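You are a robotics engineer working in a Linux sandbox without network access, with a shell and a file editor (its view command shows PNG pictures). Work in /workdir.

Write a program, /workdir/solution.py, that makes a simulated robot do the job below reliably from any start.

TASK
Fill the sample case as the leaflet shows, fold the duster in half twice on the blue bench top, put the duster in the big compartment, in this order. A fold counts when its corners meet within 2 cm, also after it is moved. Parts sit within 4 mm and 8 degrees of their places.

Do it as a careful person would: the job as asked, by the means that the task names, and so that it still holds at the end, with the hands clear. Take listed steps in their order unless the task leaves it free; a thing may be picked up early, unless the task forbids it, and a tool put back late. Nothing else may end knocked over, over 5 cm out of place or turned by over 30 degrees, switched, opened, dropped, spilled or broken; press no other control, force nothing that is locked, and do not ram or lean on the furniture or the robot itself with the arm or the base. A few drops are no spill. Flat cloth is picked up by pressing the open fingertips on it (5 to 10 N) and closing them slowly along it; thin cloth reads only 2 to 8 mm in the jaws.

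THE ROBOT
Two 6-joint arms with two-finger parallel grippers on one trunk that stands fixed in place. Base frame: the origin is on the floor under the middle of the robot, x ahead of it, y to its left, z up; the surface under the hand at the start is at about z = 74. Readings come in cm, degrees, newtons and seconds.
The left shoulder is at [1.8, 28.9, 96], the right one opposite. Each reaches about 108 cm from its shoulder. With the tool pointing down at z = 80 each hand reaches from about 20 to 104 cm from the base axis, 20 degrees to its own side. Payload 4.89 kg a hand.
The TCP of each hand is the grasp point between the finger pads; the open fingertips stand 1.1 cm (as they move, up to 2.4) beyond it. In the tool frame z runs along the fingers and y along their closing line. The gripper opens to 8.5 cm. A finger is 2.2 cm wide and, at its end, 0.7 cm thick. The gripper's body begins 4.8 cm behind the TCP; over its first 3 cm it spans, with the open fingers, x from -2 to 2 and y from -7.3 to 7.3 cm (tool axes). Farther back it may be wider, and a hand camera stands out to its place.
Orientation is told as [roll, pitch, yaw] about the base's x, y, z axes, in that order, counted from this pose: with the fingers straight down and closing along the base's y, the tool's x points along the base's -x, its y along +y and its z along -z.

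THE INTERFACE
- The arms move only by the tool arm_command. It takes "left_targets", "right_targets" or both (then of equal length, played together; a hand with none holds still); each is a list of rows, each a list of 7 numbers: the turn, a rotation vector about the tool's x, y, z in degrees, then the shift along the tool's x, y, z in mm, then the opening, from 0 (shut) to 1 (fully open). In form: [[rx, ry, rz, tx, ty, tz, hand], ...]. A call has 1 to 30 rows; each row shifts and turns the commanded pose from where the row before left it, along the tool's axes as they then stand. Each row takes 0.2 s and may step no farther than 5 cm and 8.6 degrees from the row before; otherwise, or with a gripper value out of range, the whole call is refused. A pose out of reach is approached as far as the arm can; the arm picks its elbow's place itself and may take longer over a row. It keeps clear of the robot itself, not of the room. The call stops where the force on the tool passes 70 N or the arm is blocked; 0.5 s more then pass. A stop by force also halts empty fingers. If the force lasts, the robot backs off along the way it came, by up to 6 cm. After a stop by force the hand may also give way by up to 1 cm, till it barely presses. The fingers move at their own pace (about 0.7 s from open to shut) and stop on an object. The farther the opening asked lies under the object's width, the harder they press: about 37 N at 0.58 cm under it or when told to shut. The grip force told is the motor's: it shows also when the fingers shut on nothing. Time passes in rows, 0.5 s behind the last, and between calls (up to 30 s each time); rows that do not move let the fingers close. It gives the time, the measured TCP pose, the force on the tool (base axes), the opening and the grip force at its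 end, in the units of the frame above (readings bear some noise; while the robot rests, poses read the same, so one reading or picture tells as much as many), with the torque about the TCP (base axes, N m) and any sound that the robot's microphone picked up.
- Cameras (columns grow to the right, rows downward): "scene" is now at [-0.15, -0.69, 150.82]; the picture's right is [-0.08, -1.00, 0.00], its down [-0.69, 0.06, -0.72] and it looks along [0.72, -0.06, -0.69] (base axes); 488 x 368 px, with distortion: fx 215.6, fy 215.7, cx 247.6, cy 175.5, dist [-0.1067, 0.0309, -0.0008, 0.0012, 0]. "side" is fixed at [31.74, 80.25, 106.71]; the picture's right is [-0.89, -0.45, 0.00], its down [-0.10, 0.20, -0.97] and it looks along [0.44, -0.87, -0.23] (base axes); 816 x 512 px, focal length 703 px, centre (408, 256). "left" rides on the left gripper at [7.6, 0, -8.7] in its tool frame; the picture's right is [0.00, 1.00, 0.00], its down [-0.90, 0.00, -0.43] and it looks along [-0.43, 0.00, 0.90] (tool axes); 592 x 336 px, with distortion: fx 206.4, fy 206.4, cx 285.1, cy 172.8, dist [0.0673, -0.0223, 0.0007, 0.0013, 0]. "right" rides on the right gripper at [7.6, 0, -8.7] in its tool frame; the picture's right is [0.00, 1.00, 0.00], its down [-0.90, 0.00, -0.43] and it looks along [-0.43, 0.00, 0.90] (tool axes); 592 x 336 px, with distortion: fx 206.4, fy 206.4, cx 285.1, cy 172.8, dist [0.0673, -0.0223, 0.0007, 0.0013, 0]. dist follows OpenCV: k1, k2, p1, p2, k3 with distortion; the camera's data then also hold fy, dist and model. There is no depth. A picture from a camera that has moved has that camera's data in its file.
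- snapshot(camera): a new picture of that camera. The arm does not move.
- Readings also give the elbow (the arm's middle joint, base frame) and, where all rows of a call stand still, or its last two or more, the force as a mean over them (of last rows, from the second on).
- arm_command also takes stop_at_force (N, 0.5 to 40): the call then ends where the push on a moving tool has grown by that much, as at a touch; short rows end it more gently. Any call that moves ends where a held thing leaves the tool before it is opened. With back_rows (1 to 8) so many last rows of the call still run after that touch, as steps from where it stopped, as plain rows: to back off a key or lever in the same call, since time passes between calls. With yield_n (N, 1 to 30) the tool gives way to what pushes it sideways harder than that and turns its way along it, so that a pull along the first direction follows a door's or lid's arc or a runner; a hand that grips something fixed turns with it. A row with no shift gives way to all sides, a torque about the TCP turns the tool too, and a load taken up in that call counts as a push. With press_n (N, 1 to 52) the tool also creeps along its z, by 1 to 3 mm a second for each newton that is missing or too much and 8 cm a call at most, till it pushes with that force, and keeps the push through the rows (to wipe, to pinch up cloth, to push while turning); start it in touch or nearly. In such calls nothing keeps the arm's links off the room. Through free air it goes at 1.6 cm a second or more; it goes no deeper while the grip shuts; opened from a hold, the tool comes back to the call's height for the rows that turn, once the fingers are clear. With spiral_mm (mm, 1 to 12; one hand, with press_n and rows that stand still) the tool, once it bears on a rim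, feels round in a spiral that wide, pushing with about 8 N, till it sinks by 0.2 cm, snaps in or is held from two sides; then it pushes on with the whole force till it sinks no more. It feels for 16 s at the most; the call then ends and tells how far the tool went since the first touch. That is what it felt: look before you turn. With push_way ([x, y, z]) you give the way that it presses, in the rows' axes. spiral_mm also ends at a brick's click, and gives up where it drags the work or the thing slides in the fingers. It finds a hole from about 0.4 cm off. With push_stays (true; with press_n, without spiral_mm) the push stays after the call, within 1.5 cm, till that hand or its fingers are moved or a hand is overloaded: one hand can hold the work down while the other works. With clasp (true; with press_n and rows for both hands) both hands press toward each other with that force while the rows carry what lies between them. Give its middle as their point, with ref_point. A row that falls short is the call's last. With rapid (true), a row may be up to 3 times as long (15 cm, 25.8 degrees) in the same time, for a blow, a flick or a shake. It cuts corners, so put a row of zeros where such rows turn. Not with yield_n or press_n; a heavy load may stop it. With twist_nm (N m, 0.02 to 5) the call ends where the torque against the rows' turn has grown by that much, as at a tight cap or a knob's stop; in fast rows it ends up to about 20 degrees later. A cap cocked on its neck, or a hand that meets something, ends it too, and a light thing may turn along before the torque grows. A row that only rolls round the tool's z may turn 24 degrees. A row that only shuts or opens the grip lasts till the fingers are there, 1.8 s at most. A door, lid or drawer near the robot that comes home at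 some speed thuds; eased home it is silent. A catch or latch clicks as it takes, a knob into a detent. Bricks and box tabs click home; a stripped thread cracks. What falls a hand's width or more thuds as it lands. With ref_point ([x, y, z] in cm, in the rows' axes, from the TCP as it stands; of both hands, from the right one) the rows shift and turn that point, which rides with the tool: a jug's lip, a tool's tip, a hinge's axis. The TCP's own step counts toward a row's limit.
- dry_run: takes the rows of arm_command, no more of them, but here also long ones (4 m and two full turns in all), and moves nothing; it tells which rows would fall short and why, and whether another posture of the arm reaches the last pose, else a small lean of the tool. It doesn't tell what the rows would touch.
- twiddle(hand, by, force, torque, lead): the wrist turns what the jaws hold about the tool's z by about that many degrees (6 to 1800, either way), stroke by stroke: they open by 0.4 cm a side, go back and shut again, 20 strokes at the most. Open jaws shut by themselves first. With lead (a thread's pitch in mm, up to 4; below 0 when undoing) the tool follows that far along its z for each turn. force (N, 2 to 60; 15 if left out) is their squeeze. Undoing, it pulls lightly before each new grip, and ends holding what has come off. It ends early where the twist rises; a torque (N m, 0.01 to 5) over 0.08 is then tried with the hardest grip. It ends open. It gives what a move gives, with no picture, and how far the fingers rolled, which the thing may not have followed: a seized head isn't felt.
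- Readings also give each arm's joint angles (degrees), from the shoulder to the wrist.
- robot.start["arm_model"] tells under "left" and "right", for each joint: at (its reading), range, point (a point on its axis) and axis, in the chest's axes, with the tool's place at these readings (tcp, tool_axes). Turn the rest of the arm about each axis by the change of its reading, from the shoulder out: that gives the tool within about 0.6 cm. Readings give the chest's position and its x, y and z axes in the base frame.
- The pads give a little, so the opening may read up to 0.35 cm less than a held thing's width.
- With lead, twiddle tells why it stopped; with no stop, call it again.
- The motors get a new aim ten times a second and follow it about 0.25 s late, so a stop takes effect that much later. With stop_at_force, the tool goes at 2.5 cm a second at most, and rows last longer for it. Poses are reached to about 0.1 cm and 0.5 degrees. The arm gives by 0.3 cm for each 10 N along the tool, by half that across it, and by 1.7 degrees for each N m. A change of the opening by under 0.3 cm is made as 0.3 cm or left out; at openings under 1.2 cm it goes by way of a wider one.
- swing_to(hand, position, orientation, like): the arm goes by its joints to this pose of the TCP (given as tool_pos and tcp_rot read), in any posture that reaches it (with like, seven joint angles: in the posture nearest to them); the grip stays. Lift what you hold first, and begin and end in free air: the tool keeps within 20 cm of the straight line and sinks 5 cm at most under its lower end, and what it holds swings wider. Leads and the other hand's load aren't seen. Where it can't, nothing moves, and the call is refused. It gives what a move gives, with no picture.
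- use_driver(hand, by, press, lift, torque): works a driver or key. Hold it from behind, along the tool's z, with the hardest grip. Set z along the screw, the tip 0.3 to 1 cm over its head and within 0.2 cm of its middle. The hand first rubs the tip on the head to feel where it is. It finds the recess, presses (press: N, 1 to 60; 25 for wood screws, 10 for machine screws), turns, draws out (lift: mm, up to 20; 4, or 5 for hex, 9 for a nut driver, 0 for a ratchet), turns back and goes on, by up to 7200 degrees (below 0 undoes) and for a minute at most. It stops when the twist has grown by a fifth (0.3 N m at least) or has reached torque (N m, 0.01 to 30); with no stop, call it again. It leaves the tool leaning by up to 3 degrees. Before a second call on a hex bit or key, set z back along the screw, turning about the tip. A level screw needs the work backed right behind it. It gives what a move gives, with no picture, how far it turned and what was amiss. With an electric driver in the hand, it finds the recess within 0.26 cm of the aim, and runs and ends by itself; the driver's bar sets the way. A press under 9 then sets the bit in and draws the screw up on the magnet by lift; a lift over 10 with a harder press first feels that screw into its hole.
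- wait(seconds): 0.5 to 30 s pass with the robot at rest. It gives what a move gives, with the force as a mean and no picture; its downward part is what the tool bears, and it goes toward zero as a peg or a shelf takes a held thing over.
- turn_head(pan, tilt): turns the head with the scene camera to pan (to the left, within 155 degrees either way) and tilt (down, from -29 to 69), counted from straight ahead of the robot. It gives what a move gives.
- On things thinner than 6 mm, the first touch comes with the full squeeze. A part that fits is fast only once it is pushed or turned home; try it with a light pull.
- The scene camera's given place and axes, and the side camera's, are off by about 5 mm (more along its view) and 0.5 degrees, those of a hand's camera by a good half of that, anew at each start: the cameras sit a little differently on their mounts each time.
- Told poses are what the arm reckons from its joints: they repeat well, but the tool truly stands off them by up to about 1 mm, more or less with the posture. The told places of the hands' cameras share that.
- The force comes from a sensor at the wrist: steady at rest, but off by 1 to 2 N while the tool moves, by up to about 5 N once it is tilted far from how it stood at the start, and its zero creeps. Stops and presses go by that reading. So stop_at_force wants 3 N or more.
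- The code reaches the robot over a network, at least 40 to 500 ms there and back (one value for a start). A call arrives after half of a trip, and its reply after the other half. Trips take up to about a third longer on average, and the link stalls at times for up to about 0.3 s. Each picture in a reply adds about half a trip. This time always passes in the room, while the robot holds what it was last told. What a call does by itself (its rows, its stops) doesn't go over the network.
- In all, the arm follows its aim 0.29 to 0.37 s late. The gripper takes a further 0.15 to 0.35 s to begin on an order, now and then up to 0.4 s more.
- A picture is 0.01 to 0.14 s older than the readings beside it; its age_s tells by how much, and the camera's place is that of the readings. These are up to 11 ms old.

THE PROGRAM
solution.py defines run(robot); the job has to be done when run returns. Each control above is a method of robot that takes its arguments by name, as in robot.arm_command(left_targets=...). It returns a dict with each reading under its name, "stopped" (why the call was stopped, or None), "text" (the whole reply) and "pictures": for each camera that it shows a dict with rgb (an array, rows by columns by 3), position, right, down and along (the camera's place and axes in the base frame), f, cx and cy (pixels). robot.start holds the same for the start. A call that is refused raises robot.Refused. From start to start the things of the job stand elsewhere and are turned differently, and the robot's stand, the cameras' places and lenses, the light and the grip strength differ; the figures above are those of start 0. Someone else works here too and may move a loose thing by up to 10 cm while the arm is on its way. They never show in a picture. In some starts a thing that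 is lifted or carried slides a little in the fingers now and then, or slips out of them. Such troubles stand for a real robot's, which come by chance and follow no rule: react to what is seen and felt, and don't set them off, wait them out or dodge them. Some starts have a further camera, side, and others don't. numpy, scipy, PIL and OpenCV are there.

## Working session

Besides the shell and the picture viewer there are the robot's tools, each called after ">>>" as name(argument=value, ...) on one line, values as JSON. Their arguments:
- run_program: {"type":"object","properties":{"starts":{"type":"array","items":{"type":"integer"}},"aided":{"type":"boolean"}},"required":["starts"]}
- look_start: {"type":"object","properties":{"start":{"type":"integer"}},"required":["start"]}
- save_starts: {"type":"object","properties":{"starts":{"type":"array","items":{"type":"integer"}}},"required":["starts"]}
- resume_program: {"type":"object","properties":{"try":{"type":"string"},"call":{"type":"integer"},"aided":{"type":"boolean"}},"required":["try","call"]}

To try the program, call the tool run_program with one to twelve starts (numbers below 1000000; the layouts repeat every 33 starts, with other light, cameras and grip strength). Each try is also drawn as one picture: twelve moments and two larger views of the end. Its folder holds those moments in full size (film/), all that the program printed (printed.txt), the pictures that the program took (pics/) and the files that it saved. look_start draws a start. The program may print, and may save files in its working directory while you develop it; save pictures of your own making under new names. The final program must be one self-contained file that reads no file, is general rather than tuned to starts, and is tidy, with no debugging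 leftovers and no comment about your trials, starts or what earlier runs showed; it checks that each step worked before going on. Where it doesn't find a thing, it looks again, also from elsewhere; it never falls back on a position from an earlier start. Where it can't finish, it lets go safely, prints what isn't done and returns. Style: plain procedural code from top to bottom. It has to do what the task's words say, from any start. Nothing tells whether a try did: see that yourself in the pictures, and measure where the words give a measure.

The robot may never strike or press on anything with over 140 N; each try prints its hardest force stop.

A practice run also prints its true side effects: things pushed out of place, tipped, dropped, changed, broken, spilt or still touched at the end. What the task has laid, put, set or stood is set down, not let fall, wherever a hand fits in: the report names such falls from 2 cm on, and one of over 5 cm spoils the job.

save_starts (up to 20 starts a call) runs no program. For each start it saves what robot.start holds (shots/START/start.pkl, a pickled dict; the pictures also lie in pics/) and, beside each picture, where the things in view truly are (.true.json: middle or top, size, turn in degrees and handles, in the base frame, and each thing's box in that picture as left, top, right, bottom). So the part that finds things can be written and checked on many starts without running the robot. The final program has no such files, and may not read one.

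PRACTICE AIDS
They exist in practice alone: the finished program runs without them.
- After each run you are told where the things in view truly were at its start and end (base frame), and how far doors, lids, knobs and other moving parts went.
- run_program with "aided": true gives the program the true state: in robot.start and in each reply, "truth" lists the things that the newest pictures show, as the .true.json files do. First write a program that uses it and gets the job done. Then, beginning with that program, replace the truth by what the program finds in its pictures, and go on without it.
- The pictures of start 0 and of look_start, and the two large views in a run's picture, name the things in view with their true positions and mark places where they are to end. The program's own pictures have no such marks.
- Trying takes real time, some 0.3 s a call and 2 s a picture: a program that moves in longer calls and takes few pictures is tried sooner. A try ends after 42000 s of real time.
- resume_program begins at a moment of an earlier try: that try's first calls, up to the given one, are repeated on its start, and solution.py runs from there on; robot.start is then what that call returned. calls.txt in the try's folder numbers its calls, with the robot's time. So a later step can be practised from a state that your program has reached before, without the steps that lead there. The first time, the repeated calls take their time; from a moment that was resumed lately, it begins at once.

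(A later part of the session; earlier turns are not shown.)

```bash
cd /workdir && lgf(){ awk -v a=$2 -v b=$3 '{ if (match($0,/#[0-9]+/)) n=substr($0,RSTART+1,RLENGTH-1)+0; if (n>=a && n<=b) print }' runs/018_start$1/log.txt | grep -av "^==\|edge" | sed 's/ t [0-9.]* real [0-9]*//; s/, /,/g; s/gap [0-9.]*//' | cut -c1-200; }; lgf 38 289 300; echo; lgf 38 469 480; echo; lgf 36 401 417; echo;  lgf 54 279 295; echo; lgf 37 290 306
```

```text
look #289 r [63.9,-31.7,102.6,-0.4,0.4,0.3] F [0.0,-1.7,1.3]   ([[82.2,-46.4,74.1],[59.7,-46.2,74.1],[57.3,-16.7,73.9],[86.8,-18.8,74.1]],0.87,76.5)
   overhangs [0.65,-1.15]
slid #291 r [60.6,-31.7,75.7,-0.0,0.2,-0.2] F [0.1,-2.1,1.4]   ([[87.0,-44.6,74.1],[57.7,-46.5,74.1],[56.6,-16.9,72.9],[85.8,-18.4,74.1]],0.94,76.2)
look #294 r [63.8,-31.9,102.7,0.0,0.1,0.3] F [-0.5,-1.2,0.8]   ([[86.9,-44.8,74.6],[57.6,-46.5,74.1],[56.6,-16.9,72.9],[85.8,-18.4,74.1]],0.94,76.2)
   overhangs [1.49,0.89]
slid #296 r [60.6,-31.8,75.8,0.2,-0.1,-0.1] F [-0.1,-1.5,1.0]   ([[86.9,-44.8,74.6],[57.6,-46.5,74.1],[56.6,-16.9,72.9],[85.8,-18.4,74.1]],0.94,76.2)
look #299 r [63.8,-31.8,102.8,-0.3,0.2,-0.1] F [-0.6,-0.6,1.2]   ([[86.9,-44.8,74.6],[57.6,-46.5,74.1],[56.6,-16.9,72.9],[85.8,-18.4,74.1]],0.94,76.2)
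   overhangs [1.49,0.89]

look #469 r [64.0,-31.8,102.7,0.1,0.0,0.0] F [-0.1,-1.3,0.6]   ([[80.0,-47.8,74.3],[79.0,-18.2,74.2],[58.2,-19.8,74.9],[59.4,-49.0,74.1]],0.84,75.0)
   overhangs [-0.07,-1.03]
slid #471 r [60.5,-31.8,75.6,-0.1,0.1,-0.1] F [0.5,-1.9,1.0]   ([[80.0,-47.8,74.3],[79.0,-18.2,74.2],[58.2,-19.8,74.9],[59.4,-49.0,74.1]],0.84,75.0)
look #474 r [63.9,-31.8,102.7,-0.1,0.1,-0.1] F [-0.9,-1.5,0.6]   ([[80.0,-47.8,74.3],[79.0,-18.2,74.2],[58.2,-19.8,74.9],[59.4,-49.0,74.1]],0.84,75.0)
   overhangs [-0.09,-1.03]
slid #476 r [60.5,-31.8,75.7,-0.1,-0.1,0.0] F [0.8,-2.4,1.8]   ([[80.0,-47.8,74.3],[79.0,-18.2,74.2],[58.2,-19.8,74.9],[59.4,-49.0,74.1]],0.84,75.0)
look #479 r [64.0,-31.8,102.8,-0.1,-0.1,0.0] F [-0.2,-1.6,0.5]   ([[80.0,-47.8,74.3],[79.0,-18.2,74.2],[58.2,-19.8,74.9],[59.4,-49.0,74.1]],0.84,75.0)
   overhangs [-0.07,-1.07]

look #401 r [64.0,-21.5,102.7,-0.2,-0.1,-0.1] F [-0.1,0.4,-0.4]   ([[80.5,-36.6,76.3],[77.7,-9.3,74.3],[57.4,-7.7,74.9],[60.5,-36.6,74.1]],0.76,76.6)
   overhangs [0.53,-1.69]
slid #403 r [60.7,-21.7,75.4,0.4,0.3,0.0] F [1.3,0.1,3.8]   ([[77.8,-37.2,75.8],[75.5,-9.8,74.3],[56.6,-7.7,71.6],[57.2,-36.7,73.9]],0.73,76.1)
look #406 r [64.0,-21.7,102.7,-0.1,-0.1,0.1] F [0.1,0.2,-0.6]   ([[77.9,-37.2,75.8],[75.4,-9.8,74.3],[56.6,-7.7,71.6],[57.2,-36.7,73.9]],0.73,76.1)
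   overhangs [1.05,1.49]
slid #408 r [60.6,-21.8,75.4,-0.1,-0.1,0.0] F [1.2,-0.2,3.9]   ([[76.9,-37.0,75.8],[74.5,-9.6,74.3],[56.9,-7.2,70.7],[56.7,-36.3,73.0]],0.7,76.1)
look #411 r [63.9,-21.7,102.7,-0.2,0.1,0.1] F [0.4,-0.4,-0.5]   ([[76.8,-37.0,75.8],[74.4,-9.6,74.3],[56.9,-7.2,70.7],[56.7,-36.3,73.0]],0.7,76.0)
   overhangs [0.77,1.61]
slid #413 r [60.7,-21.7,75.4,-0.0,0.6,-0.1] F [1.6,0.0,4.7]   ([[76.2,-36.7,75.8],[73.2,-9.3,74.3],[57.3,-7.4,69.3],[56.7,-36.4,72.1]],0.66,76.0)
look #416 r [64.0,-21.7,102.7,0.0,0.1,0.0] F [0.2,0.2,-0.4]   ([[76.2,-36.7,75.8],[73.2,-9.3,74.3],[57.3,-7.4,69.3],[56.7,-36.3,72.0]],0.66,76.0)
   overhangs [0.77,1.49]

look #279 r [64.0,-27.8,102.7,0.0,-0.2,-0.1] F [0.7,-0.3,0.0]   ([[87.4,-41.3,74.3],[60.8,-41.4,74.1],[58.7,-12.0,74.1],[86.7,-15.4,75.8]],0.89,75.8)
   overhangs [-0.67,-2.23]
slid #281 r [60.6,-27.8,75.4,0.0,-0.1,0.0] F [2.1,0.1,4.4]   ([[83.9,-42.3,74.3],[57.1,-42.7,74.0],[56.4,-13.3,71.9],[83.2,-16.4,75.8]],0.85,75.8)
look #284 r [63.9,-27.9,102.7,0.0,0.0,0.1] F [0.2,-0.2,-0.4]   ([[83.9,-42.3,74.3],[57.1,-42.6,74.0],[56.4,-13.3,71.8],[83.2,-16.4,75.8]],0.86,75.8)
   overhangs [1.49,1.4]
slid #286 r [60.6,-27.9,75.4,0.0,0.3,0.1] F [1.6,-0.9,3.8]   ([[83.1,-42.3,74.3],[56.5,-42.4,73.3],[56.6,-13.0,71.2],[82.6,-16.6,75.8]],0.83,75.8)
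look #289 r [64.0,-27.7,102.7,0.0,-0.1,-0.2] F [0.8,-0.6,-0.8]   ([[83.1,-42.4,74.3],[56.5,-42.3,73.3],[56.7,-13.0,71.2],[82.6,-16.6,75.8]],0.83,75.8)
   overhangs [1.25,1.73]
slid #291 r [60.6,-27.8,75.4,-0.1,0.2,-0.0] F [2.0,-1.0,4.8]   ([[82.5,-42.2,74.3],[56.4,-42.4,72.6],[57.0,-13.0,70.4],[81.8,-16.5,75.8]],0.8,75.8)
look #294 r [64.0,-27.8,102.7,-0.1,-0.1,0.1] F [0.4,-0.1,-0.7]   ([[82.5,-42.2,74.3],[56.4,-42.4,72.5],[56.9,-13.0,70.4],[81.8,-16.5,75.8]],0.8,75.8)
   overhangs [1.13,1.85]

look #290 l [63.8,36.9,102.8,0.3,0.0,0.0] F [0.1,-0.2,-0.2]   ([[74.9,19.6,74.1],[79.3,45.0,74.5],[58.8,49.2,74.3],[63.8,20.4,74.1]],0.64,76.8)
   overhangs [-0.67,-4.83]
slid #292 l [60.6,37.0,75.4,-0.0,0.0,0.1] F [1.7,-0.7,4.6]   ([[67.4,20.5,74.2],[75.8,45.1,74.5],[56.5,51.2,72.5],[56.9,22.0,73.6]],0.61,76.8)
look #295 l [63.9,36.9,102.8,-0.1,-0.1,0.1] F [0.6,0.2,-0.1]   ([[67.3,20.5,74.2],[75.8,45.1,74.5],[56.5,51.2,72.4],[56.9,22.0,73.6]],0.61,76.8)
   overhangs [1.46,1.49]
slid #297 l [60.6,37.0,75.4,0.3,0.2,0.0] F [1.2,-0.3,4.8]   ([[66.6,20.8,74.2],[75.2,45.3,74.5],[56.7,51.7,71.7],[56.5,22.6,72.9]],0.6,76.8)
look #300 l [63.9,37.0,102.8,-0.1,0.3,0.1] F [0.3,-0.3,0.1]   ([[66.5,20.8,74.2],[75.2,45.3,74.5],[56.9,51.8,71.5],[56.6,22.6,72.8]],0.58,76.8)
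   overhangs [1.06,1.61]
slid #302 l [60.6,37.0,75.4,-0.1,0.3,-0.1] F [1.9,0.2,5.0]   ([[66.0,20.9,74.2],[74.2,45.6,74.5],[56.9,51.7,70.6],[56.8,22.5,71.8]],0.56,76.8)
look #305 l [64.0,37.1,102.7,0.3,0.0,0.0] F [0.4,-0.2,-0.3]   ([[65.9,20.9,74.2],[74.1,45.6,74.5],[56.8,51.7,70.6],[56.8,22.5,71.8]],0.56,76.8)
   overhangs [1.01,1.25]
```

```bash
cd /workdir && for f in cloth_v2 cloth_v3; do awk '/^def offer_edge/{f=1} /^def take_near_edge|^def fold/{f=0} f' dev/$f.py; done; grep -ah -A1 "overhangs" runs/01[3-6]*/log.txt | grep -a overh | head -20
```

```text
def offer_edge(width, y, depth):
    """Slides the cloth, pressing this deep in it, till an edge of this width overhangs the bench evenly. Returns that edge."""
    hand = state['outer']
    park(OTHER[hand])
    for _ in range(4):
        edge = near_edge(edge_view(hand, y), width)
        log('   edge', *(edge or [None]))
        if edge is None:
            return None
        frame, length = edge
        goal = behind_edge(-OVERHANG, y)
        overhangs = state['front'] - placed(frame, [(0, length / 2), (0, -length / 2)])[:, 0]
        if (abs(overhangs - OVERHANG - 0.2) < 0.9).all() and -1.5 < SIDE[hand] * (frame[1] - y) < 5:
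            return edge
        inside = max(depth, state['front'] + 2.5 - frame[0])
        slide(hand, np.array([*placed(frame, (inside, 0)), frame[2]]), goal + (inside, 0, 0), 8.0)
    return None


def page_turn(spine, reach, places):
    """Steps for a held edge that turns over about a fold line, for these distances from it and these swings."""
    return [(np.array([*placed(spine, (x, 0)), spine[2]]), 0.9 + 0.3 * (reach - abs(x)) + 0.7 * np.sqrt(reach ** 2 - x ** 2), swing)
            for x, swing in places]


def offer_edge(folds, y):
    """Slides the cloth till the edge by which it is to be taken overhangs the bench evenly. Returns that edge, or None."""
    hand = state['outer']
    for _ in range(5):
        outline = cloth_view(hand, behind_edge(6, y), 36, 10)
        edge = None if outline is None else box_end(outline, folds) if folds else near_edge(outline)
        log('   edge', *(edge or [None]))
        if edge is None:
            return None
        frame, length = edge
        overhangs = state['front'] - placed(frame, [(0, length / 2), (0, -length / 2)])[:, 0]
        if (abs(overhangs - OVERHANG - 0.1) < 0.8).all() and -1.5 < SIDE[hand] * (frame[1] - y) < 5:
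            return edge
        inside = max(DUSTER / 2 if folds == 1 else 7.5, state['front'] + 3 - frame[0])
        goal = behind_edge(3, lane(hand, 19)) if abs(frame[2]) > 35 else behind_edge(-OVERHANG, y)
        slide(hand, np.array([*placed(frame, (inside, 0)), frame[2]]), goal + (inside, 0, 0))
    return None


def page_turn(spine, reach, places):
    """Steps for a held edge that turns over about a fold line, for these distances from it and these swings."""
    return [(np.array([*placed(spine, (x, 0)), spine[2]]), 0.9 + 0.3 * (reach - abs(x)) + 0.7 * np.sqrt(reach ** 2 - x ** 2), swing)
            for x, swing in places]


   overhangs [2.04, 1.48]
   overhangs [-3.53, 0.48]
   overhangs [-3.72, -3.6]
   overhangs [2.76, 2.55]
   overhangs [-0.72, 0.32]
   overhangs [2.16, 2.72]
   overhangs [2.04, 1.5]
   overhangs [1.8, 1.69]
   overhangs [-3.12, -3.12]
   overhangs [-6.42, -3.4]
   overhangs [2.28, 2.16]
   overhangs [-1.8, -2.04]
   overhangs [2.88, 2.4]
   overhangs [-1.2, -1.33]
   overhangs [2.88, 2.52]
```

```bash
cd /workdir && python3 tl.py 018_start33 018_start34 018_start42 018_start44 018_start50 018_start64 018_start63 018_start45| grep -v "A0/[12]" | cut -c1-260; grep -ah "^pinched" runs/018*/log.txt | sed 's/ t [0-9.]* real [0-9]*//; s/, /,/g' | cut -c1-95
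```

```text
018_start33 STOP 14 (right hand): the held thing left the tool [left 20.63 front 57.95 {'sideways': 1}] L258 
  A0/0 box[17.83,15.68]0.67 p#261(0.37) e0.1 d2.1 t#269(0.22) e-5.7 e0.8 R280 d3.4 t#284(0.3) STOP 5 (right hand): the held thing left the tool ! spread 0 False 487.4 R291 L294 
  A0/0 box[17.56,16.28]0.73 p#297(0.22) e3.6 e2.2 e2.4 e1.5 e-0.5 d2.8 t#313(0.15) e1.6 e1.4 e1.1 e-0.2 R326 d3.2 t#330(0.18) e3.6 e-0.2 R339 spread 0 True 590.4 L343 
  A0/0 box[29.81,29.4]0.97 L345 edge[58.6,40.44,-1.74]29.21 slid L350 edge[56.1,39.53,0.35]29.07 t#353(0.18,0.18) below R362 fold 1 True 647.2 L366 
018_start34 STOP 5 (right hand): the held thing left the tool STOP 1 (right hand): the held thing left the tool [right -14.24 front 58.05 {'sideways': 0}] L281 
  A0/0 box[20.79,14.52]0.72 p#284(0.07) R287 spread 0 False 409.0 L290 
  A0/0 box[20.85,15.25]0.81 p#293(0.38) e-6.0 e3.2 e1.2 e0.0 d3.5 t#309(0.21) e-7.0 e2.2 e1.4 e-0.6 R324 d3.6 t#328(0.21) e1.2 e0.6 R337 spread 0 True 501.2 L341 
  A0/0 box[29.64,29.33]0.94 L343 edge[58.14,-34.27,-1.41]28.99 slid L348 edge[56.32,-32.91,-0.16]28.65 t#351(0.21,0.28) below R360 fold 1 True 550.1 L364 
018_start42 [left 15.51 front 58.15 {'sideways': 0}] L247 
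  A0/0 box[20.88,14.59]0.72 p#250(0.23) e7.8 e3.0 e2.0 e1.7 e0.8 d4.2 t#266(0.16) e-0.1 R273 d1.3 spread 0 False 507.8 R279 L282 
  A0/0 box[19.6,13.67]0.69 p#285(0.4) e1.2 e0.2 d3.6 t#295(0.2) e-11.7 e-1.4 spread 0 False 579.5 R307 L311 
  A0/0 box[18.49,16.36]0.79 p#314(0.23) e9.6 e3.2 e2.3 e0.2 d3.5 t#328(0.23) e2.1 e2.5 e2.1 e1.7 e-0.1 R343 d3.4 t#347(0.2) e1.8 e0.2 R356 spread 0 True 687.1 L360 
  A0/0 box[29.76,25.68]0.95 L362 edge[58.48,35.23,0.32]29.39 slid L367 edge[56.46,34.4,-0.56]29.11 t#370(0.2,0.2) below R379 fold 1 True 744.7 L383 
018_start44 STOP 3 (right hand): the held thing left the tool [right -8.91 front 58.1 {'sideways': 0}] L233 
  A0/0 box[20.06,11.55]0.74 p#236(1.0) e8.0 e1.9 e1.4 e0.3 d3.7 t#250(0.19) e1.0 e-0.3 R259 d3.5 t#263(0.19) e1.1 e-0.2 R272 spread 0 True 412.8 L276 
  A0/0 box[29.25,29.02]0.8 L278 edge[59.66,-27.84,3.88]29.32 slid L283 edge[56.66,-28.1,1.27]29.18 t#286(0.19,0.19) below R295 fold 1 True 462.0 L301 
  A0/0 box[14.68,14.11]0.75 p#384(0.41) e-1.1 e1.7 e0.4 d3.4 t#398(0.32) e-4.5 e1.0 e0.7 R411 d4.6 t#415(0.32) e-12.6 e2.1 e-0.1 spread 0 False 713.2 R429 L433 
  A0/0 box[30.8,12.67]0.75 p#436(0.35) e7.3 e3.1 e-0.1 d3.3 t#448(0.27) e-4.0 e2.2 e0.9 e-0.3 R463 d3.0 t#467(0.19) e1.5 e0.5 R476 spread 0 True 807.9 L480 
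  A0/0 box[29.83,29.1]0.94 L482 edge[58.7,-25.41,-5.24]29.03 slid L487 edge[56.3,-27.88,-1.02]29.25 t#490(0.19,0.19) below R499 fold 1 True 856.2 L504 
018_start50 [left 14.92 front 63.0 {'sideways': 0}] L235 
  A0/0 box[20.31,12.36]0.7 p#238(0.4) e-5.1 e2.3 e1.7 e0.9 d4.4 t#254(0.25) e-4.4 e0.6 R265 d-3.6 spread 0 False 405.1 R271 L274 
  A0/0 box[24.9,14.3]0.69 p#277(0.28) e8.9 e3.3 e2.8 e0.6 d4.1 t#291(0.33) e3.5 e1.4 e0.5 R302 d3.8 t#306(0.2) e2.6 e0.2 R315 spread 0 True 490.4 L319 
  A0/0 box[30.0,29.36]0.94 L321 edge[64.42,32.16,7.2]29.46 slid L326 edge[61.3,33.7,0.09]29.35 t#329(0.2,0.2) below R338 fold 1 True 540.1 L342 
018_start64 [right -9.29 front 58.0 {'sideways': 0}] L216 
  A0/0 box[18.89,14.37]0.8 p#219(0.36) e-0.8 d2.2 t#227(0.15) e-5.9 e2.4 e1.5 e0.3 R242 d5.9 t#246(0.29) e-4.9 e1.6 e0.0 R259 spread 0 True 486.2 L263 
  A0/0 box[27.06,23.22]0.65 p#266(0.36) side e7.4 e2.5 e1.3 e0.8 d4.0 t#280(0.21) e-1.5 e2.4 e0.4 R293 d4.3 t#297(0.21) e0.8 R304 spread 0 True 588.9 L308 
  A0/0 box[30.03,29.47]0.82 L310 edge[58.44,-25.7,-4.96]29.14 slid L315 edge[56.21,-28.14,-1.68]28.83 t#318(0.21,0.21) below R327 fold 1 True 646.4 L332 
018_start63 [left 18.53 front 58.05 {'sideways': 1}] L260 
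  A0/0 box[18.77,12.34]0.72 p#263(0.31) e1.0 e0.1 d3.5 t#273(0.19) e-7.0 e1.7 e1.3 e0.4 R288 d3.5 t#292(0.19) e3.3 e-0.1 R301 spread 0 True 559.4 L305 
  A0/0 box[29.67,29.39]0.97 L307 edge[58.58,38.68,-0.08]29.24 slid L312 edge[56.84,37.51,-2.86]29.16 t#315(0.25,0.19) below R324 fold 1 True 615.1 L328 
018_start45 [right -14.42 front 58.1 {'sideways': 1}] L250 
  A0/0 box[19.65,15.45]0.77 p#253(0.28) side e7.6 e2.7 e0.7 d3.1 t#265(0.21) e3.9 e2.8 e1.5 e0.5 R278 d3.8 t#282(0.21) e2.3 e0.0 R291 spread 0 True 439.9 L295 
  A0/0 box[29.52,28.84]0.89 L297 edge[58.98,-31.76,-4.61]28.97 slid L302 edge[56.28,-33.26,-1.23]29.08 t#305(0.21,0.21) below R314 fold 1 True 487.6 L318 
pinched #261 l [82.7,33.0,81.9,78.8,0.1,-0.1] F [0.1,-0.2,-0.4] gap 0.37  ([[78.0,40.0,77.9],[8
pinched #297 l [69.0,33.6,81.6,-64.9,-0.1,0.0] F [0.4,-0.1,-1.0] gap 0.22  ([[78.0,47.6,74.1],[
pinched #284 l [85.0,25.7,81.3,30.5,0.1,-0.4] F [-0.1,-0.2,-0.5] gap 0.07  ([[77.3,38.2,75.7],[
pinched #293 l [81.2,27.2,81.6,-76.6,0.1,0.2] F [0.3,-0.4,-0.4] gap 0.38  ([[80.2,40.4,74.1],[8
pinched #359 l [83.3,33.4,81.2,-67.4,0.3,-0.2] F [0.7,0.4,-0.7] gap 0.24  ([[72.0,44.6,74.8],[7
pinched #445 r [65.7,-16.9,81.2,87.9,-0.4,-0.1] F [0.6,0.5,-0.7] gap 0.28  ([[72.3,-32.7,77.1],
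pinched #533 r [66.6,-32.3,81.2,2.2,0.1,0.4] F [0.7,0.6,-0.3] gap 0.24  ([[71.7,-36.1,74.9],[58
pinched #249 l [81.8,34.6,81.1,-73.3,0.1,-0.2] F [0.0,0.7,-0.4] gap 0.33  ([[69.1,39.1,74.9],[7
pinched #329 l [65.6,38.7,81.3,77.5,-0.2,0.0] F [-0.1,0.0,-0.4] gap 0.27  ([[59.6,24.0,74.1],[6
pinched #249 l [83.4,23.3,81.6,-61.6,0.2,0.0] F [0.5,0.2,0.3] gap 0.45  ([[78.5,34.8,74.7],[83.
pinched #376 r [81.0,-27.0,81.2,85.6,0.1,0.1] F [-0.1,-1.5,-0.3] gap 0.2  ([[87.5,-42.0,74.2],[
pinched #425 r [73.6,-41.8,81.2,5.3,0.1,-0.2] F [0.0,-1.4,1.1] gap 0.25  ([[58.8,-27.0,74.1],[8
pinched #556 r [72.1,-43.9,81.3,-4.4,0.4,0.3] F [0.5,-1.6,0.6] gap 0.25  ([[73.9,-46.1,80.2],[7
pinched #250 l [88.1,25.3,81.2,-62.9,0.4,0.0] F [-0.8,0.6,-0.2] gap 0.23  ([[76.7,32.7,75.6],[8
pinched #285 l [72.6,27.2,81.4,36.5,0.1,-0.0] F [-0.3,0.4,-0.7] gap 0.4  ([[69.7,30.2,77.3],[73
pinched #314 l [69.9,38.4,81.2,69.8,-0.1,-0.2] F [-0.4,0.6,-0.5] gap 0.23  ([[73.9,37.6,75.8],[
pinched #236 l [79.5,28.3,81.8,-56.7,-0.1,0.0] F [0.1,0.0,-0.1] gap 1.0  ([[68.7,35.9,75.2],[78
pinched #338 r [65.9,-25.4,81.5,-4.4,0.0,0.0] F [0.2,0.8,-0.3] gap 0.32  ([[61.6,-13.6,74.3],[6
pinched #384 r [73.7,-25.1,82.2,-4.8,0.3,0.2] F [-0.5,0.2,-0.9] gap 0.41  ([[79.9,-25.7,77.8],[
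pinched #436 r [72.6,-23.9,81.4,-83.7,0.2,0.2] F [-0.3,0.7,-0.8] gap 0.35  ([[80.6,-42.8,74.3],
pinched #253 l [91.7,36.0,81.2,-71.6,-0.2,0.3] F [0.1,-0.2,0.0] gap 0.28  ([[79.3,43.0,74.3],[8
pinched #238 l [90.5,28.2,81.9,-40.5,0.1,0.1] F [0.2,-0.3,-0.7] gap 0.4  ([[80.0,35.8,74.2],[88
pinched #277 l [66.6,33.4,81.2,-3.8,0.2,0.1] F [-0.2,0.1,-1.0] gap 0.28  ([[76.5,34.9,78.0],[79
pinched #243 l [89.4,28.7,81.5,-20.8,0.2,-0.1] F [0.3,-0.1,-0.6] gap 0.24  ([[77.8,39.4,77.0],[
pinched #323 r [66.4,-36.5,81.2,10.8,0.3,-0.0] F [0.4,-0.3,-0.7] gap 0.24  ([[76.2,-42.9,74.8],
pinched #405 r [64.2,-32.9,81.3,83.3,0.2,-0.1] F [0.8,-0.3,-1.0] gap 0.24  ([[59.3,-42.0,57.9],
pinched #491 r [71.3,-23.6,81.2,85.8,0.3,0.2] F [0.9,-0.4,-1.1] gap 0.24  ([[72.8,-42.7,74.1],[
pinched #566 r [75.6,-22.5,81.4,-89.8,0.1,0.2] F [0.8,0.0,-0.8] gap 0.0  ([[73.9,-13.5,74.4],[7
pinched #575 r [70.5,-17.1,81.2,-0.0,-0.2,0.2] F [1.2,0.3,-1.1] gap 0.29  ([[74.3,-14.4,80.0],[
pinched #263 l [86.7,29.4,81.6,88.4,-0.1,0.1] F [-0.1,-0.2,-0.8] gap 0.31  ([[80.8,37.7,74.6],[
pinched #219 l [83.8,39.8,81.4,-17.6,0.2,-0.2] F [0.8,-0.7,-0.2] gap 0.36  ([[77.5,53.6,75.7],[
pinched #266 r [75.5,-22.0,81.2,-80.5,0.0,-0.2] F [-0.7,-0.5,-1.7] gap 0.36  ([[75.1,-39.0,75.7
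```

```bash
cd /workdir && grep -a -n "^battery\|^final\|outcome\|left over\|relay\|depth" runs/018_start63/log.txt | tail -32 | cut -c1-150; for s in 33 34 36 37 38 42 44 45 50 54 63 64; do echo $s $(grep -a "^\(red\|orange\|yellow\|green\|blue\|purple\|pink\|white\|battery\|remote\)" runs/018_start$s/log.txt | awk '{print substr($1,1,3)}' | uniq -c | awk '{printf "%s%s ",$2,($1>1?$1:"")}') $(grep -a "^final" runs/018_start$s/log.txt | tail -1 | sed 's/np.float[0-9]*//g; s/[()]//g'); done
```

```text
134:   outcome in
146:battery pack [114.88, 96.44, 73.99, 125.67, -0.01] #226 399.9
147:battery pack [114.88, 96.44, 73.99, 125.67, -0.01] #226 399.9
148:battery pack [114.88, 96.44, 73.99, 125.67, -0.01] #226 399.9
149:battery pack [114.88, 96.44, 73.99, 125.67, -0.01] #226 399.9
150:battery pack [114.88, 96.44, 73.99, 125.67, -0.01] #226 399.9
151:battery pack [114.88, 96.44, 73.99, 125.67, -0.01] #226 399.9
152:battery pack [114.88, 96.44, 73.99, 125.67, -0.01] #226 399.9
163:   depth 0.72 -0.06 [-0.4, 0.8, -0.7]
164:   outcome in
169:final [0.86, 0.93, 0.89, 0.83, 0.59, 0.84, 1.0, 0.66, 0.85, 0.62]
170:battery pack [114.88, 96.44, 73.99, 125.67, -0.01] #248 443.0
171:battery pack [114.88, 96.44, 73.99, 125.67, -0.01] #248 443.0
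172:battery pack [114.88, 96.44, 73.99, 125.67, -0.01] #248 443.0
173:battery pack [114.88, 96.44, 73.99, 125.67, -0.01] #248 443.0
174:battery pack [114.88, 96.44, 73.99, 125.67, -0.01] #248 443.0
175:battery pack [114.88, 96.44, 73.99, 125.67, -0.01] #248 443.0
176:battery pack [114.88, 96.44, 73.99, 125.67, -0.01] #248 443.0
177:battery pack [114.88, 96.44, 73.99, 125.67, -0.01] #248 443.0
180:final [0.82, 0.98, 0.98, 0.9, 0.64, 0.8, 1.0, 0.67, 0.87, 0.69]
181:battery pack [114.88, 96.44, 73.99, 125.67, -0.01] #250 449.2
182:battery pack [114.88, 96.44, 73.99, 125.67, -0.01] #250 449.2
183:battery pack [114.88, 96.44, 73.99, 125.67, -0.01] #250 449.2
184:battery pack [114.88, 96.44, 73.99, 125.67, -0.01] #250 449.2
185:battery pack [114.88, 96.44, 73.99, 125.67, -0.01] #250 449.2
186:battery pack [114.88, 96.44, 73.99, 125.67, -0.01] #250 449.2
187:battery pack [114.88, 96.44, 73.99, 125.67, -0.01] #250 449.2
188:battery pack [114.88, 96.44, 73.99, 125.67, -0.01] #250 449.2
191:final [0.79, 0.91, 0.97, 0.88, 0.71, 0.85, 1.0, 0.75, 0.86, 0.67]
192:left over ['battery pack'] 455.1 1505
209:   tail [54.09, 26.3] angle 77 inward 26 [14.2, 10.2] depth 3.46
230:   tail [54.05, 51.58] angle 107 inward -30 [8.8, 5.2] depth 3.5
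33 red ora yel gre blu pur pin whi bat rem4 final [0.55, 0.84, 0.94, 0.7, 0.6, 0.75, 1.0, 0.83, 0.98, 0.75]
34 red2 ora yel gre blu2 pur3 pin whi bat rem final [0.69, 0.89, 0.85, 0.79, 0.73, 0.85, 0.99, 0.8, 0.95, 0.69]
36 red ora5 yel gre2 blu2 pur2 pin whi bat rem2 final [0.62, 0.92, 0.94, 0.85, 0.67, 0.67, 0.99, 0.65, 0.87, 0.68]
37 red ora yel gre2 blu pur pin whi bat2 rem final [0.83, 0.9, 0.98, 0.91, 0.85, 0.86, 1.0, 0.73, 0.88, 0.69]
38 red ora yel gre blu pur pin whi bat rem3 final [0.58, 0.87, 0.86, 0.72, 0.6, 0.69, 1.0, 0.7, 0.98, 0.78]
42 red ora2 yel gre2 blu pur pin whi bat rem final [0.62, 0.82, 0.93, 0.8, 0.66, 0.82, 0.99, 0.64, 0.95, 0.7]
44 red ora yel gre blu pur pin whi bat rem2 final [0.6, 0.86, 0.89, 0.8, 0.72, 0.78, 0.99, 0.75, 0.98, 0.73]
45 red ora yel gre blu pur2 pin2 whi bat rem final [0.74, 0.9, 0.91, 0.85, 0.69, 0.71, 0.99, 0.65, 0.87, 0.78]
50 red ora yel gre blu pur pin whi bat2 rem final [0.78, 0.96, 0.99, 0.9, 0.86, 0.86, 1.0, 0.75, 0.91, 0.7]
54 red ora yel2 gre blu pur pin whi bat rem final [0.6, 0.83, 0.92, 0.82, 0.69, 0.85, 0.98, 0.7, 0.95, 0.76]
63 red ora yel gre blu pur2 pin whi bat8 rem bat16 final [0.79, 0.91, 0.97, 0.88, 0.71, 0.85, 1.0, 0.75, 0.86, 0.67]
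64 red ora yel gre blu pur pin whi bat rem final [0.67, 0.79, 0.94, 0.82, 0.73, 0.87, 0.95, 0.8, 0.95, 0.68]
```

```bash
cd /workdir && sed -n 120,147p runs/018_start63/log.txt | cut -c1-170; for s in 36 33 38 34; do echo "--- $s"; grep -a "^\(red\|orange\|yellow\|green\|blue\|purple\|pink\|white\|battery\|remote\)\|outcome\|relay\|stopped\|seen\|flat\|touch" runs/018_start$s/log.txt | awk '/^(red|orange|yellow|green|blue|purple|pink|white|battery|remote)/{printf "\n%s", $0; next} {printf " | %s", $0}' | sed 's/   */ /g; s/, /,/g; s/seen \[\([^]]*\)\] for \[[^]]*\]/seen \1/g; s/np.float64//g' | awk '{k=$1; if (k==p) {if(!d) print prev; print; d=1} else d=0; p=k; prev=$0}' | cut -c1-260; done
```

```text
   outcome in
   case [76.93, 1.85, 358.25] 1.0 [0.01, 0.0, 0.01, 0.0, -0.0, 0.0]
   check 0.67 0.0
battery pack [91.2, -33.51, 74.0, 132.89, 0.0] #189 329.1
   way ('right', 0) (np.float64(448.2456197476542), 9.0)
   seen [91.28, -33.81, 73.99, 133.32, 0.05] for [91.2, -33.51, 74.0, 132.89, 0.0]
   touch -0.01
   gap 3.01
   case [77.01, 1.53, 358.2] 0.88 [0.01, 0.06, -0.02, 0.0, -0.01, -0.0]
   in hand [0.15, 0.0, -0.17] [-0.01, -0.03] 1.0 0.78
   entry [-0.02, 0.06]
   dipped [0.09, -0.07] [-0.6, -0.8, -1.1]
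   half [0.1, 2.9, -0.6]
   depth 0.26 -0.03 [-0.5, 2.6, 0.9]
   outcome in
   case [76.85, 1.45, 358.3] 1.0 [-0.02, 0.03, -0.04, -0.02, -0.02, -0.0]
   check 0.78 [0.23, -0.28] 5.34
   case [76.8, 1.46, 358.31] 0.8 [0.01, -0.0, 0.01, -0.0, -0.0, -0.0]
   check 0.84 [0.06, -0.31] 4.31
   case [76.78, 1.5, 358.1] 0.9 [-0.01, -0.02, 0.03, 0.02, -0.03, -0.02]
   case [76.8, 1.6, 358.22] 0.9 [-0.02, -0.01, 0.01, 0.01, -0.01, 0.01]
   case [76.84, 1.44, 358.18] 0.88 [0.02, -0.04, 0.06, 0.0, -0.02, -0.02]
   case [76.77, 1.49, 358.15] 1.0 [-0.01, 0.01, 0.01, 0.01, -0.02, -0.0]
   case [76.87, 1.6, 358.27] 0.88 [-0.02, -0.01, -0.0, 0.01, -0.01, 0.0]
   case [76.78, 1.45, 358.16] 0.86 [0.02, -0.01, 0.03, 0.0, -0.03, -0.02]
   case [76.86, 1.81, 358.07] 0.91 [-0.05, 0.0, -0.02, 0.01, -0.05, -0.01]
battery pack [114.88, 96.44, 73.99, 125.67, -0.01] #226 399.9
battery pack [114.88, 96.44, 73.99, 125.67, -0.01] #226 399.9
--- 36


orange [70.34,-18.93,74.0,64.11,-0.0] #35 61.3 | seen 70.51,-18.96,73.99,64.69,0.05 | touch 0.1 | stopped: stopped in row 9 (left hand): the held thing left the tool | outcome lost
orange [83.18,-0.15,75.3,117.78,-0.0] #47 84.5 | relay ('right',(297.7778695700481),0,0) [86.0,-9.57,74.0,30.0,0.0] | seen 82.94,-0.19,75.32,104.49,-0.09
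orange [82.94,-0.19,75.32,104.49,-0.09] #51 92.1 | relay ('right',(104.4859295729772),0,0) [86.0,-9.58,74.0,30.0,0.0] | seen 83.27,-0.5,75.3,107.16,-0.0 | touch 0.88
orange [86.0,-9.58,74.0,30.0,0.0] #64 114.6 | seen 86.21,-9.41,74.0,34.7,-0.15 | touch 0.12 | relay ('right',(35.1334914567276),0,0) [74.0,-15.58,74.0,0.0,0.0] | seen 86.02,-9.41,73.99,32.39,-0.06 | touch 0.0 | seen 74.21,-15.63,73.99,179.59,0.0 | touch 0.01 |
orange [74.07,-15.86,74.0,-0.6,0.0] #110 196.6 | seen 74.13,-15.87,74.0,179.46,0.05 | touch 0.1 | outcome in
green [82.79,-24.74,74.0,168.63,0.01] #149 253.5 | relay ('right',(348.6279343442344),0,0) [78.0,-15.51,74.0,0.0,0.0] | seen 82.98,-24.71,73.99,168.61,0.04 | touch 0.02
green [78.0,-15.51,74.0,0.0,0.0] #165 281.5 | seen 77.98,-15.5,74.0,0.18,-0.02 | touch 0.1 | outcome in
blue [67.45,-30.61,74.0,153.92,-0.01] #185 313.2 | seen 67.61,-30.84,74.0,154.62,0.0 | touch 0.11 | stopped: stopped in row 4 (left hand): the held thing left the tool | outcome lost
blue [69.27,-28.46,74.0,155.52,0.02] #197 334.5 | seen 69.17,-28.39,74.0,156.63,-0.02 | touch 0.09 | outcome in
purple [71.63,-39.53,74.0,93.18,0.03] #217 366.8 | relay ('right',(273.17881418759816),0,0) [68.0,-31.55,74.0,0.0,0.0] | seen 71.53,-39.53,73.99,93.42,0.06 | touch 0.03 | stopped: stopped in row 7 (right hand): the held thing left the tool
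purple [69.96,-36.48,74.0,126.88,-0.01] #233 396.9 | seen 70.07,-36.59,74.0,127.92,0.0 | touch 0.11 | outcome in
remote [93.3,-17.17,74.0,103.34,0.0] #311 510.5 | relay ('right',(118.34469527733413),-10,0) [80.0,-7.54,74.0,0.0,0.0] | seen 93.47,-17.1,73.98,103.9,-0.15 | touch 0.01
remote [80.0,-7.54,74.0,0.0,0.0] #326 536.7 | seen 80.24,-7.49,73.99,178.91,0.18 | touch -0.0 | outcome in
--- 33


remote [98.85,-26.24,74.0,82.15,0.0] #188 296.9 | relay ('right',(262.1543449755625),-35,0) [72.0,-19.04,74.0,150.0,0.0] | seen 99.2,-26.61,73.99,83.06,-0.08 | touch -0.07
remote [72.0,-19.04,74.0,150.0,0.0] #203 324.2 | seen 71.9,-18.97,73.99,150.28,0.11 | touch -0.06 | stopped: stopped in row 14 (right hand): the held thing left the tool | outcome lost
remote [72.76,5.93,75.3,73.04,0.11] #214 343.5 | relay ('right',(73.0395617091525),0,0) [66.0,20.93,74.0,90.0,0.0] | seen 72.67,5.81,75.31,73.27,0.31 | touch -0.09
remote [66.0,20.93,74.0,90.0,0.0] #229 369.5 | seen 66.0,20.85,73.99,90.32,-0.07 | touch -0.07 | outcome in | stopped: stopped in row 5 (right hand): the held thing left the tool | brought #286 t 487.4 real 2341 l [57.7,47.6,92.6,-94.2,23.8,-31.0] F [-0.4,-1.5
--- 38


remote [86.81,-18.23,74.0,139.56,0.03] #192 293.8 | seen 87.2,-18.52,73.99,139.61,0.19 | touch 0.04 | stopped: stopped in row 7 (right hand): the held thing left the tool | outcome lost
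remote [78.69,-7.37,75.3,6.28,0.11] #203 309.3 | relay ('right',(6.276878966748569),0,0) [72.0,-17.12,74.0,0.0,0.0] | seen 78.76,-7.13,75.32,4.0,0.37 | touch -0.02
remote [72.0,-17.12,74.0,0.0,0.0] #218 332.5 | seen 71.97,-17.08,73.99,179.4,0.22 | touch 0.02 | outcome in
--- 34


red [106.05,-37.57,74.0,49.75,-0.02] #19 39.3 | relay ('right',(229.74796189715659),-35,0) [88.0,-26.54,74.0,90.0,0.0] | seen 106.26,-37.5,73.99,50.5,-0.05 | touch 0.02
red [88.0,-26.54,74.0,90.0,0.0] #34 72.2 | seen 88.06,-26.48,73.99,89.77,-0.06 | touch 0.04 | outcome in
blue [67.63,-36.27,74.0,9.41,0.01] #110 168.2 | seen 67.66,-36.48,74.0,9.16,-0.02 | touch 0.01 | stopped: stopped in row 5 (right hand): the held thing left the tool | outcome lost
blue [69.05,-30.52,74.0,28.69,-0.0] #121 183.3 | seen 68.89,-30.46,74.0,28.9,-0.0 | touch 0.01 | outcome in
purple [63.62,-21.46,74.0,85.52,-0.01] #140 208.1 | seen 63.48,-21.56,74.0,86.45,-0.01 | touch 0.01 | stopped: stopped in row 1 (right hand): the held thing left the tool | outcome held
purple [71.92,-6.36,74.5,81.89,0.01] #163 238.1 | relay ('right',(81.89293564821367),0,0) [66.0,-18.58,74.0,90.0,0.0] | seen 71.91,-5.84,74.5,85.08,0.0 | touch 0.8
purple [66.0,-18.58,74.0,90.0,0.0] #177 259.4 | seen 66.02,-18.91,73.99,90.22,-0.04 | touch 0.0 | outcome in
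```

```bash
cd /workdir && cat dev/see.py
```

```text
def placed(frame, points):
    """Points given in a frame (x, y, yaw), in the base frame."""
    points = np.asarray(points, float)
    return frame[:2] + points[..., :1] * heading(frame[2]) + points[..., 1:2] * heading(frame[2] + 90)


def within(frame, points):
    """Points of the base frame, in a frame (x, y, yaw)."""
    return (np.asarray(points, float) - frame[:2]) @ np.stack([heading(frame[2]), heading(frame[2] + 90)], 1)


def raised(points, z):
    points = np.asarray(points, float)
    return np.concatenate([points, np.full_like(points[..., :1], z)], -1)


def rectangle(half):
    return np.array([[1, 1], [-1, 1], [-1, -1], [1, -1]]) * half


def sample(image, pixels):
    pixels = np.asarray(pixels, np.float32)
    return cv2.remap(image, pixels[..., 0], pixels[..., 1], cv2.INTER_LINEAR, borderValue=0)


def corrected(picture, error):
    """The picture with its camera shifted along and turned about the camera's own axes."""
    frame = np.stack([picture[k] for k in ('right', 'down', 'along')], 1)
    turned = frame @ Rotation.from_rotvec(error[3:], degrees=True).as_matrix()
    return {**picture, 'position': picture['position'] + frame @ error[:3],
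            'right': turned[:, 0], 'down': turned[:, 1], 'along': turned[:, 2]}


def balanced(picture, gain):
    """The picture with its colours balanced on the bench top; where that is out of view, by the given gain."""
    colours = plan_view(picture, picture['rgb'], (62, picture['position'][1] - 30), (40, 60), 0.5, BENCH)
    colours = colours.reshape(-1, 3).astype(np.float32)
    blue = colours[(colours[:, 2] > 1.3 * colours[:, 0]) & (colours[:, 2] > 1.15 * colours[:, 1]) & (colours[:, 2] > 80)]
    if len(blue) > 600:
        gain = np.float32(COLOUR['bench'] / np.median(blue, 0))
    colours = picture['rgb'] * gain
    shares = colours / np.maximum(colours.sum(-1, keepdims=True), 1)
    off = {}
    for name, colour in COLOUR.items():
        tones = np.float32([colour, np.minimum(colour, 255 * gain)])
        off[name] = np.minimum(*(np.hypot(shares[..., 0] - tone[0], shares[..., 1] - tone[1])
                                 for tone in tones / tones.sum(1, keepdims=True)))
    return {**picture, 'gain': gain, 'colours': colours, 'light': colours.mean(-1), 'off': off}


def past_fingers(picture, opening):
    """Marks the pixels of a hand camera's picture that the fingers leave free."""
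    rows, columns = np.indices(picture['rgb'].shape[:2])
    below = rows - picture['cy'] - 18
    shown = (below < 0) | (abs(columns - picture['cx']) > 28 + 9 * opening + 1.7 * below)
    shown[:5], shown[-5:], shown[:, :5], shown[:, -5:] = 0, 0, 0, 0
    return np.uint8(shown)


def look(camera):
    picture = corrected(call('snapshot', camera=camera)['pictures'][camera], state['error'][camera])
    picture = balanced(picture, state['gain'][camera])
    state['gain'][camera] = picture['gain']
    return {**picture, 'shown': past_fingers(picture, gap(camera)) if camera in HANDS else np.ones_like(picture['rgb'][..., 0])}


def likeness(picture, name):
    """How much each pixel has the colour of this thing, from 0 to 1."""
    off = dict(picture['off'])
    own = off.pop(name if name in off else 'white')
    dim, bright = {'white': (140, 205), 'remote': (140, 205), 'battery pack': (65, 115), 'foam': (65, 115),
                   'shaded white': (60, 220), 'shaded label': (30, 90)}.get(name, (30, 50))
    return (np.clip(0.5 + (np.min(list(off.values()), 0) - own) / 0.04, 0, 1)
            * np.clip((picture['light'] - dim) / (bright - dim), 0, 1))


def find_edges(picture, like, ends, reach):
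    """Looks across short lines (their ends in pixels, the thing on their right) for the thing's edge.

    Returns the pixels of the edge, and for which of the lines it was found.
    """
    middle, along = ends.mean(1), ends[:, 1] - ends[:, 0]
    outward = along[:, ::-1] * [1, -1] / np.maximum(np.linalg.norm(along, axis=1, keepdims=True), 1e-9)
    steps = np.arange(-reach - 2.5, reach + 2.6, 0.5)
    lines = middle[:, None] + steps[:, None] * outward[:, None]
    colours, inside = sample(picture['colours'], lines), sample(like, lines)
    slope = np.linalg.norm(colours[:, 7:-3] - colours[:, 3:-7], axis=-1)
    drop = inside[:, 1:-9] - inside[:, 9:-1]
    peak = (slope * np.clip(drop, 0, 0.4))[:, 1:-1].argmax(1) + 1
    k = np.arange(len(ends))
    before, top, after = (slope[k, peak + d] for d in (-1, 0, 1))
    offset = steps[peak + 5] + 0.25 * np.clip((after - before) / np.maximum(2 * top - before - after, 1e-6), -2, 2)
    in_view = ((lines > 1) & (lines < np.array(like.shape[::-1]) - 2)).all((1, 2))
    return middle + offset[:, None] * outward, in_view & (drop[k, peak] > 0.2) & (top > 15)


def edge_misses(ends, pixels):
    along = ends[:, 1] - ends[:, 0]
    rel = pixels - ends.mean(1)
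    return (rel[:, 0] * along[:, 1] - rel[:, 1] * along[:, 0]) / np.maximum(np.linalg.norm(along, axis=1), 1e-9)


def robust_fit(misses, x, scale):
    """Least squares that heeds wide misses little. The last misses, one for each unknown, are kept in full."""
    for _ in range(6):
        now = misses(x)
        slopes = np.stack([(misses(x + step) - now) / 1e-3 for step in np.eye(len(x)) * 1e-3], 1)
        weights = 1 / np.sqrt(1 + (now / scale) ** 2)
        weights[-len(x):] = 1
        x = x - np.linalg.lstsq(slopes * weights[:, None], now * weights, rcond=None)[0]
    return x


def cut_up(a, b, count):
    points = np.linspace(a, b, count + 1)
    return np.stack([points[:-1], points[1:]], 1)


# ---------------------------------------------------------------- the case

def pocket(name):
    half = COMPARTMENT if name == 'duster' else (np.array(SIZE[name][:2]) + PLAY) / 2
    return PLACE[name] + rectangle(half)


def foam_edges(empty):
    """The foam's edges round the big compartment and the empty pockets, as short lines in the case's frame."""
    lines = []
    for name in ('duster', *empty):
        corners = pocket(name)
        for k in (3, 0) if name == 'duster' else range(4):
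            a, b = corners[k], corners[(k + 1) % 4]
            lines.append(cut_up(a + 0.25 * unit(b - a), b - 0.25 * unit(b - a), max(4, int(np.linalg.norm(b - a) * 1.2))))
    return np.concatenate(lines)


def fit_case(pictures, case, empty, doubt=0.15):
    """Fits the case, and within the given doubt the camera's error, to the foam's edges.

    Returns the case, the error and the share of the edges in view that lie where they should.
    """
    lines = foam_edges(empty)
    likes = [likeness(picture, 'foam') for picture in pictures]

    def drawn(x):
        return [project(corrected(picture, x[3:]), raised(placed(case + x[:3], lines), FOAM)) for picture in pictures]

    def misses(x):
        return np.concatenate([edge_misses(ends[good], pixels[good]) for ends, (pixels, good) in zip(drawn(x), found)]
                              + [x[:3] / (0.4, 0.4, 0.8), x[3:] / doubt])

    x = np.zeros(9)
    for reach in (7, 3, 2):
        shown = [sample(picture['shown'], ends).all(1) for picture, ends in zip(pictures, drawn(x))]
        found = [find_edges(*given, reach) for given in zip(pictures, likes, drawn(x))]
        found = [(pixels, good & visible) for (pixels, good), visible in zip(found, shown)]
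        x = robust_fit(misses, x, reach / 4)
    return case + x[:3], x[3:], (abs(misses(x)[:-9]) < 0.8).sum() / max(sum(map(np.sum, shown)), 25)


def spot_case(picture):
    """The case's rough place, from the pattern of its foam, and how well that pattern fits."""
    cell, origin, half = 0.4, np.array([45.0, picture['position'][1] - 55]), 54
    grey = plan_view(picture, likeness(picture, 'foam') - np.float32(picture['colours'].max(-1) < 90), origin, (80, 110), cell, FOAM)
    best = (-1.0, None)
    for yaw in range(0, 360, 3):
        pattern = np.zeros((2 * half + 1,) * 2, np.float32)
        for corners, value in [(rectangle(CASE), -1), (rectangle(CASE - 0.7), 1)] + [(pocket(name), -1) for name in PLACE]:
            polygon = placed(np.array([0, 0, yaw]), corners)[:, ::-1] / cell + half
            cv2.fillConvexPoly(pattern, np.int32(polygon * 16), value, shift=4)
        _, score, _, at = cv2.minMaxLoc(cv2.filter2D(grey, -1, pattern / abs(pattern).sum(), borderType=cv2.BORDER_CONSTANT))
        if score > best[0]:
            best = score, np.array([*(origin + cell * np.array(at[::-1])), yaw])
    return best[::-1]


# ---------------------------------------------------------------- the parts
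# A part's pose is the middle of its underside, the bearing of its length, and the rise of its front end in degrees.

def part_axes(part):
    return Rotation.from_euler('yz', [-part[4], part[3]], degrees=True).as_matrix()


def in_hand(part):
    return part[2] > HOVER - 0.8


def shape(name, part):
    """The corners of what stands out of a part, in its own axes.

    That is a stick's body, the battery's label, and the remote's top face (in the hand, its body).
    """
    width, length, height = SIZE[name]
    if name == 'battery pack':
        return raised(rectangle(LABEL), height)
    if name == 'remote':
        return np.concatenate([raised(rectangle((length / 2, width / 2)), z) for z in ((height, 0) if in_hand(part) else (height,))])
    hidden = FOAM - FLOOR if abs(part[2] - FLOOR) < 0.2 and np.linalg.norm(within(state['case'], part[:2]) - PLACE[name]) < 1 else 0
    section = [(0, height - DOME) + heading(angle) * (width / 2, DOME) for angle in range(0, 181, 30)]
    section += [(-width / 2, hidden), (width / 2, hidden)]
    return np.array([(end * length / 2, *corner) for end in (1, -1) for corner in section])


def nudged(part, x):
    return part + [*(part_axes(part) @ x[:3]), *x[3:]]


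def outline(picture, name, part):
    """The part's outline in a picture, as short lines in the part's own axes."""
    corners = shape(name, part)
    pixels = project(picture, part[:3] + corners @ part_axes(part).T)
    hull = cv2.convexHull(np.float32(pixels), returnPoints=False).ravel()
    return np.concatenate([cut_up(corners[a], corners[b], int(np.clip(np.linalg.norm(pixels[a] - pixels[b]) / 3, 1, 8)))
                           for a, b in zip(hull, np.roll(hull, -1))])


def fit_part(picture, name, part, doubt, first=5):
    """Fits a part's pose to its outline; doubt is along, across and up, then in bearing and rise.

    Returns the pose and the share of the outline that lies where it should.
    """
    shade = {'white': 'shaded white'}
    if in_hand(part):
        shade.update({'battery pack': 'shaded label', 'remote': 'shaded white'})
    like = likeness(picture, shade.get(name, name))

    def drawn(x):
        moved = nudged(part, x[:5])
        return project(picture, moved[:3] + lines @ part_axes(moved).T)

    def misses(x):
        return np.concatenate([edge_misses(drawn(x)[good], pixels[good]) - x[5], x / (*doubt, 0.3)])

    fits = []
    for along in (0.0, -0.6, 0.6):
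        x = np.array([along, 0, 0, 0, 0, 0])
        for reach in (first, 3, 2):
            lines = outline(picture, name, nudged(part, x[:5]))
            pixels, good = find_edges(picture, like, drawn(x), reach)
            x = robust_fit(misses, x, reach / 3)
        fits.append((nudged(part, x[:5]), (abs(misses(x)[:-6]) < 1.0).sum() / len(lines)))
    return max(fits, key=lambda fit: fit[1] - abs(fit[0][4] - part[4]) / 100)


def distance_from(picture, name, part):
    """For each pixel, how many pixels it lies outside the part's outline."""
    outside = np.ones(picture['light'].shape, np.uint8)
    pixels = project(picture, part[:3] + shape(name, part) @ part_axes(part).T)
    cv2.fillConvexPoly(outside, cv2.convexHull(np.int32(pixels * 16)), 0, shift=4)
    return cv2.distanceTransform(outside, cv2.DIST_L2, 3)


def filled(picture, name, part):
    """The share of the part's outline that has the part's colour."""
    return cv2.mean(np.uint8(likeness(picture, name) > 0.5), np.uint8(distance_from(picture, name, part) == 0))[0]


def level_at(xy, name):
    """The height of what a part at this place lies on."""
    uv = within(state['case'], xy)
    if (abs(uv) > CASE).any():
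        return BENCH
    sunk = (abs(uv - PLACE['duster']) < COMPARTMENT).all() or np.linalg.norm(uv - PLACE[name]) < 0.5
    return FLOOR if sunk else FOAM


def spot_part(picture, name):
    """The part's pose if this picture shows it on the bench or on the case, else None."""
    mask = cv2.morphologyEx(np.uint8(likeness(picture, name) > 0.5), cv2.MORPH_CLOSE, np.ones((3, 3)))
    bench = likeness(picture, 'bench')
    width, length = 2 * LABEL[::-1] if name == 'battery pack' else SIZE[name][:2]
    height = SIZE[name][2] * (1.0 if name == 'battery pack' else 0.6)
    best = (0.0, None)
    for contour in cv2.findContours(mask, cv2.RETR_LIST, cv2.CHAIN_APPROX_NONE)[0]:
        if not 16 < len(contour) < 500:
            continue
        level = level_at(unproject(picture, contour, BENCH + height).mean(0), name)
        middle, sides, angle = cv2.minAreaRect(np.float32(unproject(picture, contour, level + height)))
        if not (0.45 * width < min(sides) < width + 1.6 and 0.7 * length < max(sides) < length + 2.0):
            continue
        frame = np.array([*middle, angle + 90 * (sides[1] > sides[0])])
        ring = placed(frame, [heading(a) * (np.array(SIZE[name][1::-1]) / 2 + 2.0) for a in range(0, 360, 15)])
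        on_bench = sample(bench, project(picture, raised(ring, BENCH))[None])[0] > 0.5
        on_case = (abs(within(state['case'], ring)) < CASE + 0.5).all(1)
        lettering = (abs(within(state['case'], middle) - PLACE['duster']) < (5.0, 1.0)).all() and name not in STICKS[:-1]
        if (on_bench | on_case).mean() < 0.5 or lettering or not 50 < middle[0] < 120:
            continue
        part, share = fit_part(picture, name, np.array([*middle, level, frame[2], 0.0]), (1, 1, 0.05, 10, 0.5))
        if DEBUG: print(name, part, share, filled(picture, name, part))
        if share > max(best[0], 0.4) and filled(picture, name, part) > 0.4:
            best = share, part
    return best[1]


def seat(name):
    """The part's pose in its pocket."""
    return np.array([*placed(state['case'], PLACE[name]), FLOOR, state['case'][2] + 90, 0.0])


def overflow(picture, name):
    """The cm2 of the part's colour that show outside of where the part would be seen if it sat in its pocket."""
    pixel = (seat(name)[:3] - picture['position']) @ picture['along'] / picture['f']
    away = distance_from(picture, name, seat(name)) * pixel
    rim = (away > 0.12 + pixel) & (away < 1.0)
    for other in STICKS:
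        if other != name:
            rim &= distance_from(picture, other, seat(other)) > 3
    return (likeness(picture, name)[rim] > 0.6).sum() * pixel ** 2


def lies_flat(picture, name):
    """Whether a picture from the side shows the part fully down in its pocket."""
    goal = seat(name)
    if name in STICKS:
        log('   check', filled(picture, name, goal), overflow(picture, name))
        return filled(picture, name, goal) > 0.45 and overflow(picture, name) < 0.12
    part, share = fit_part(picture, name, goal, (1, 1, 0.01, 5, 0.1))
    log('   check', share, within(goal[[0, 1, 3]], part[:2]), part[3] - goal[3])
    return share > 0.7 and (abs(within(goal[[0, 1, 3]], part[:2])) < (0.45, 0.3)).all() and abs(part[3] - goal[3]) < 3
```

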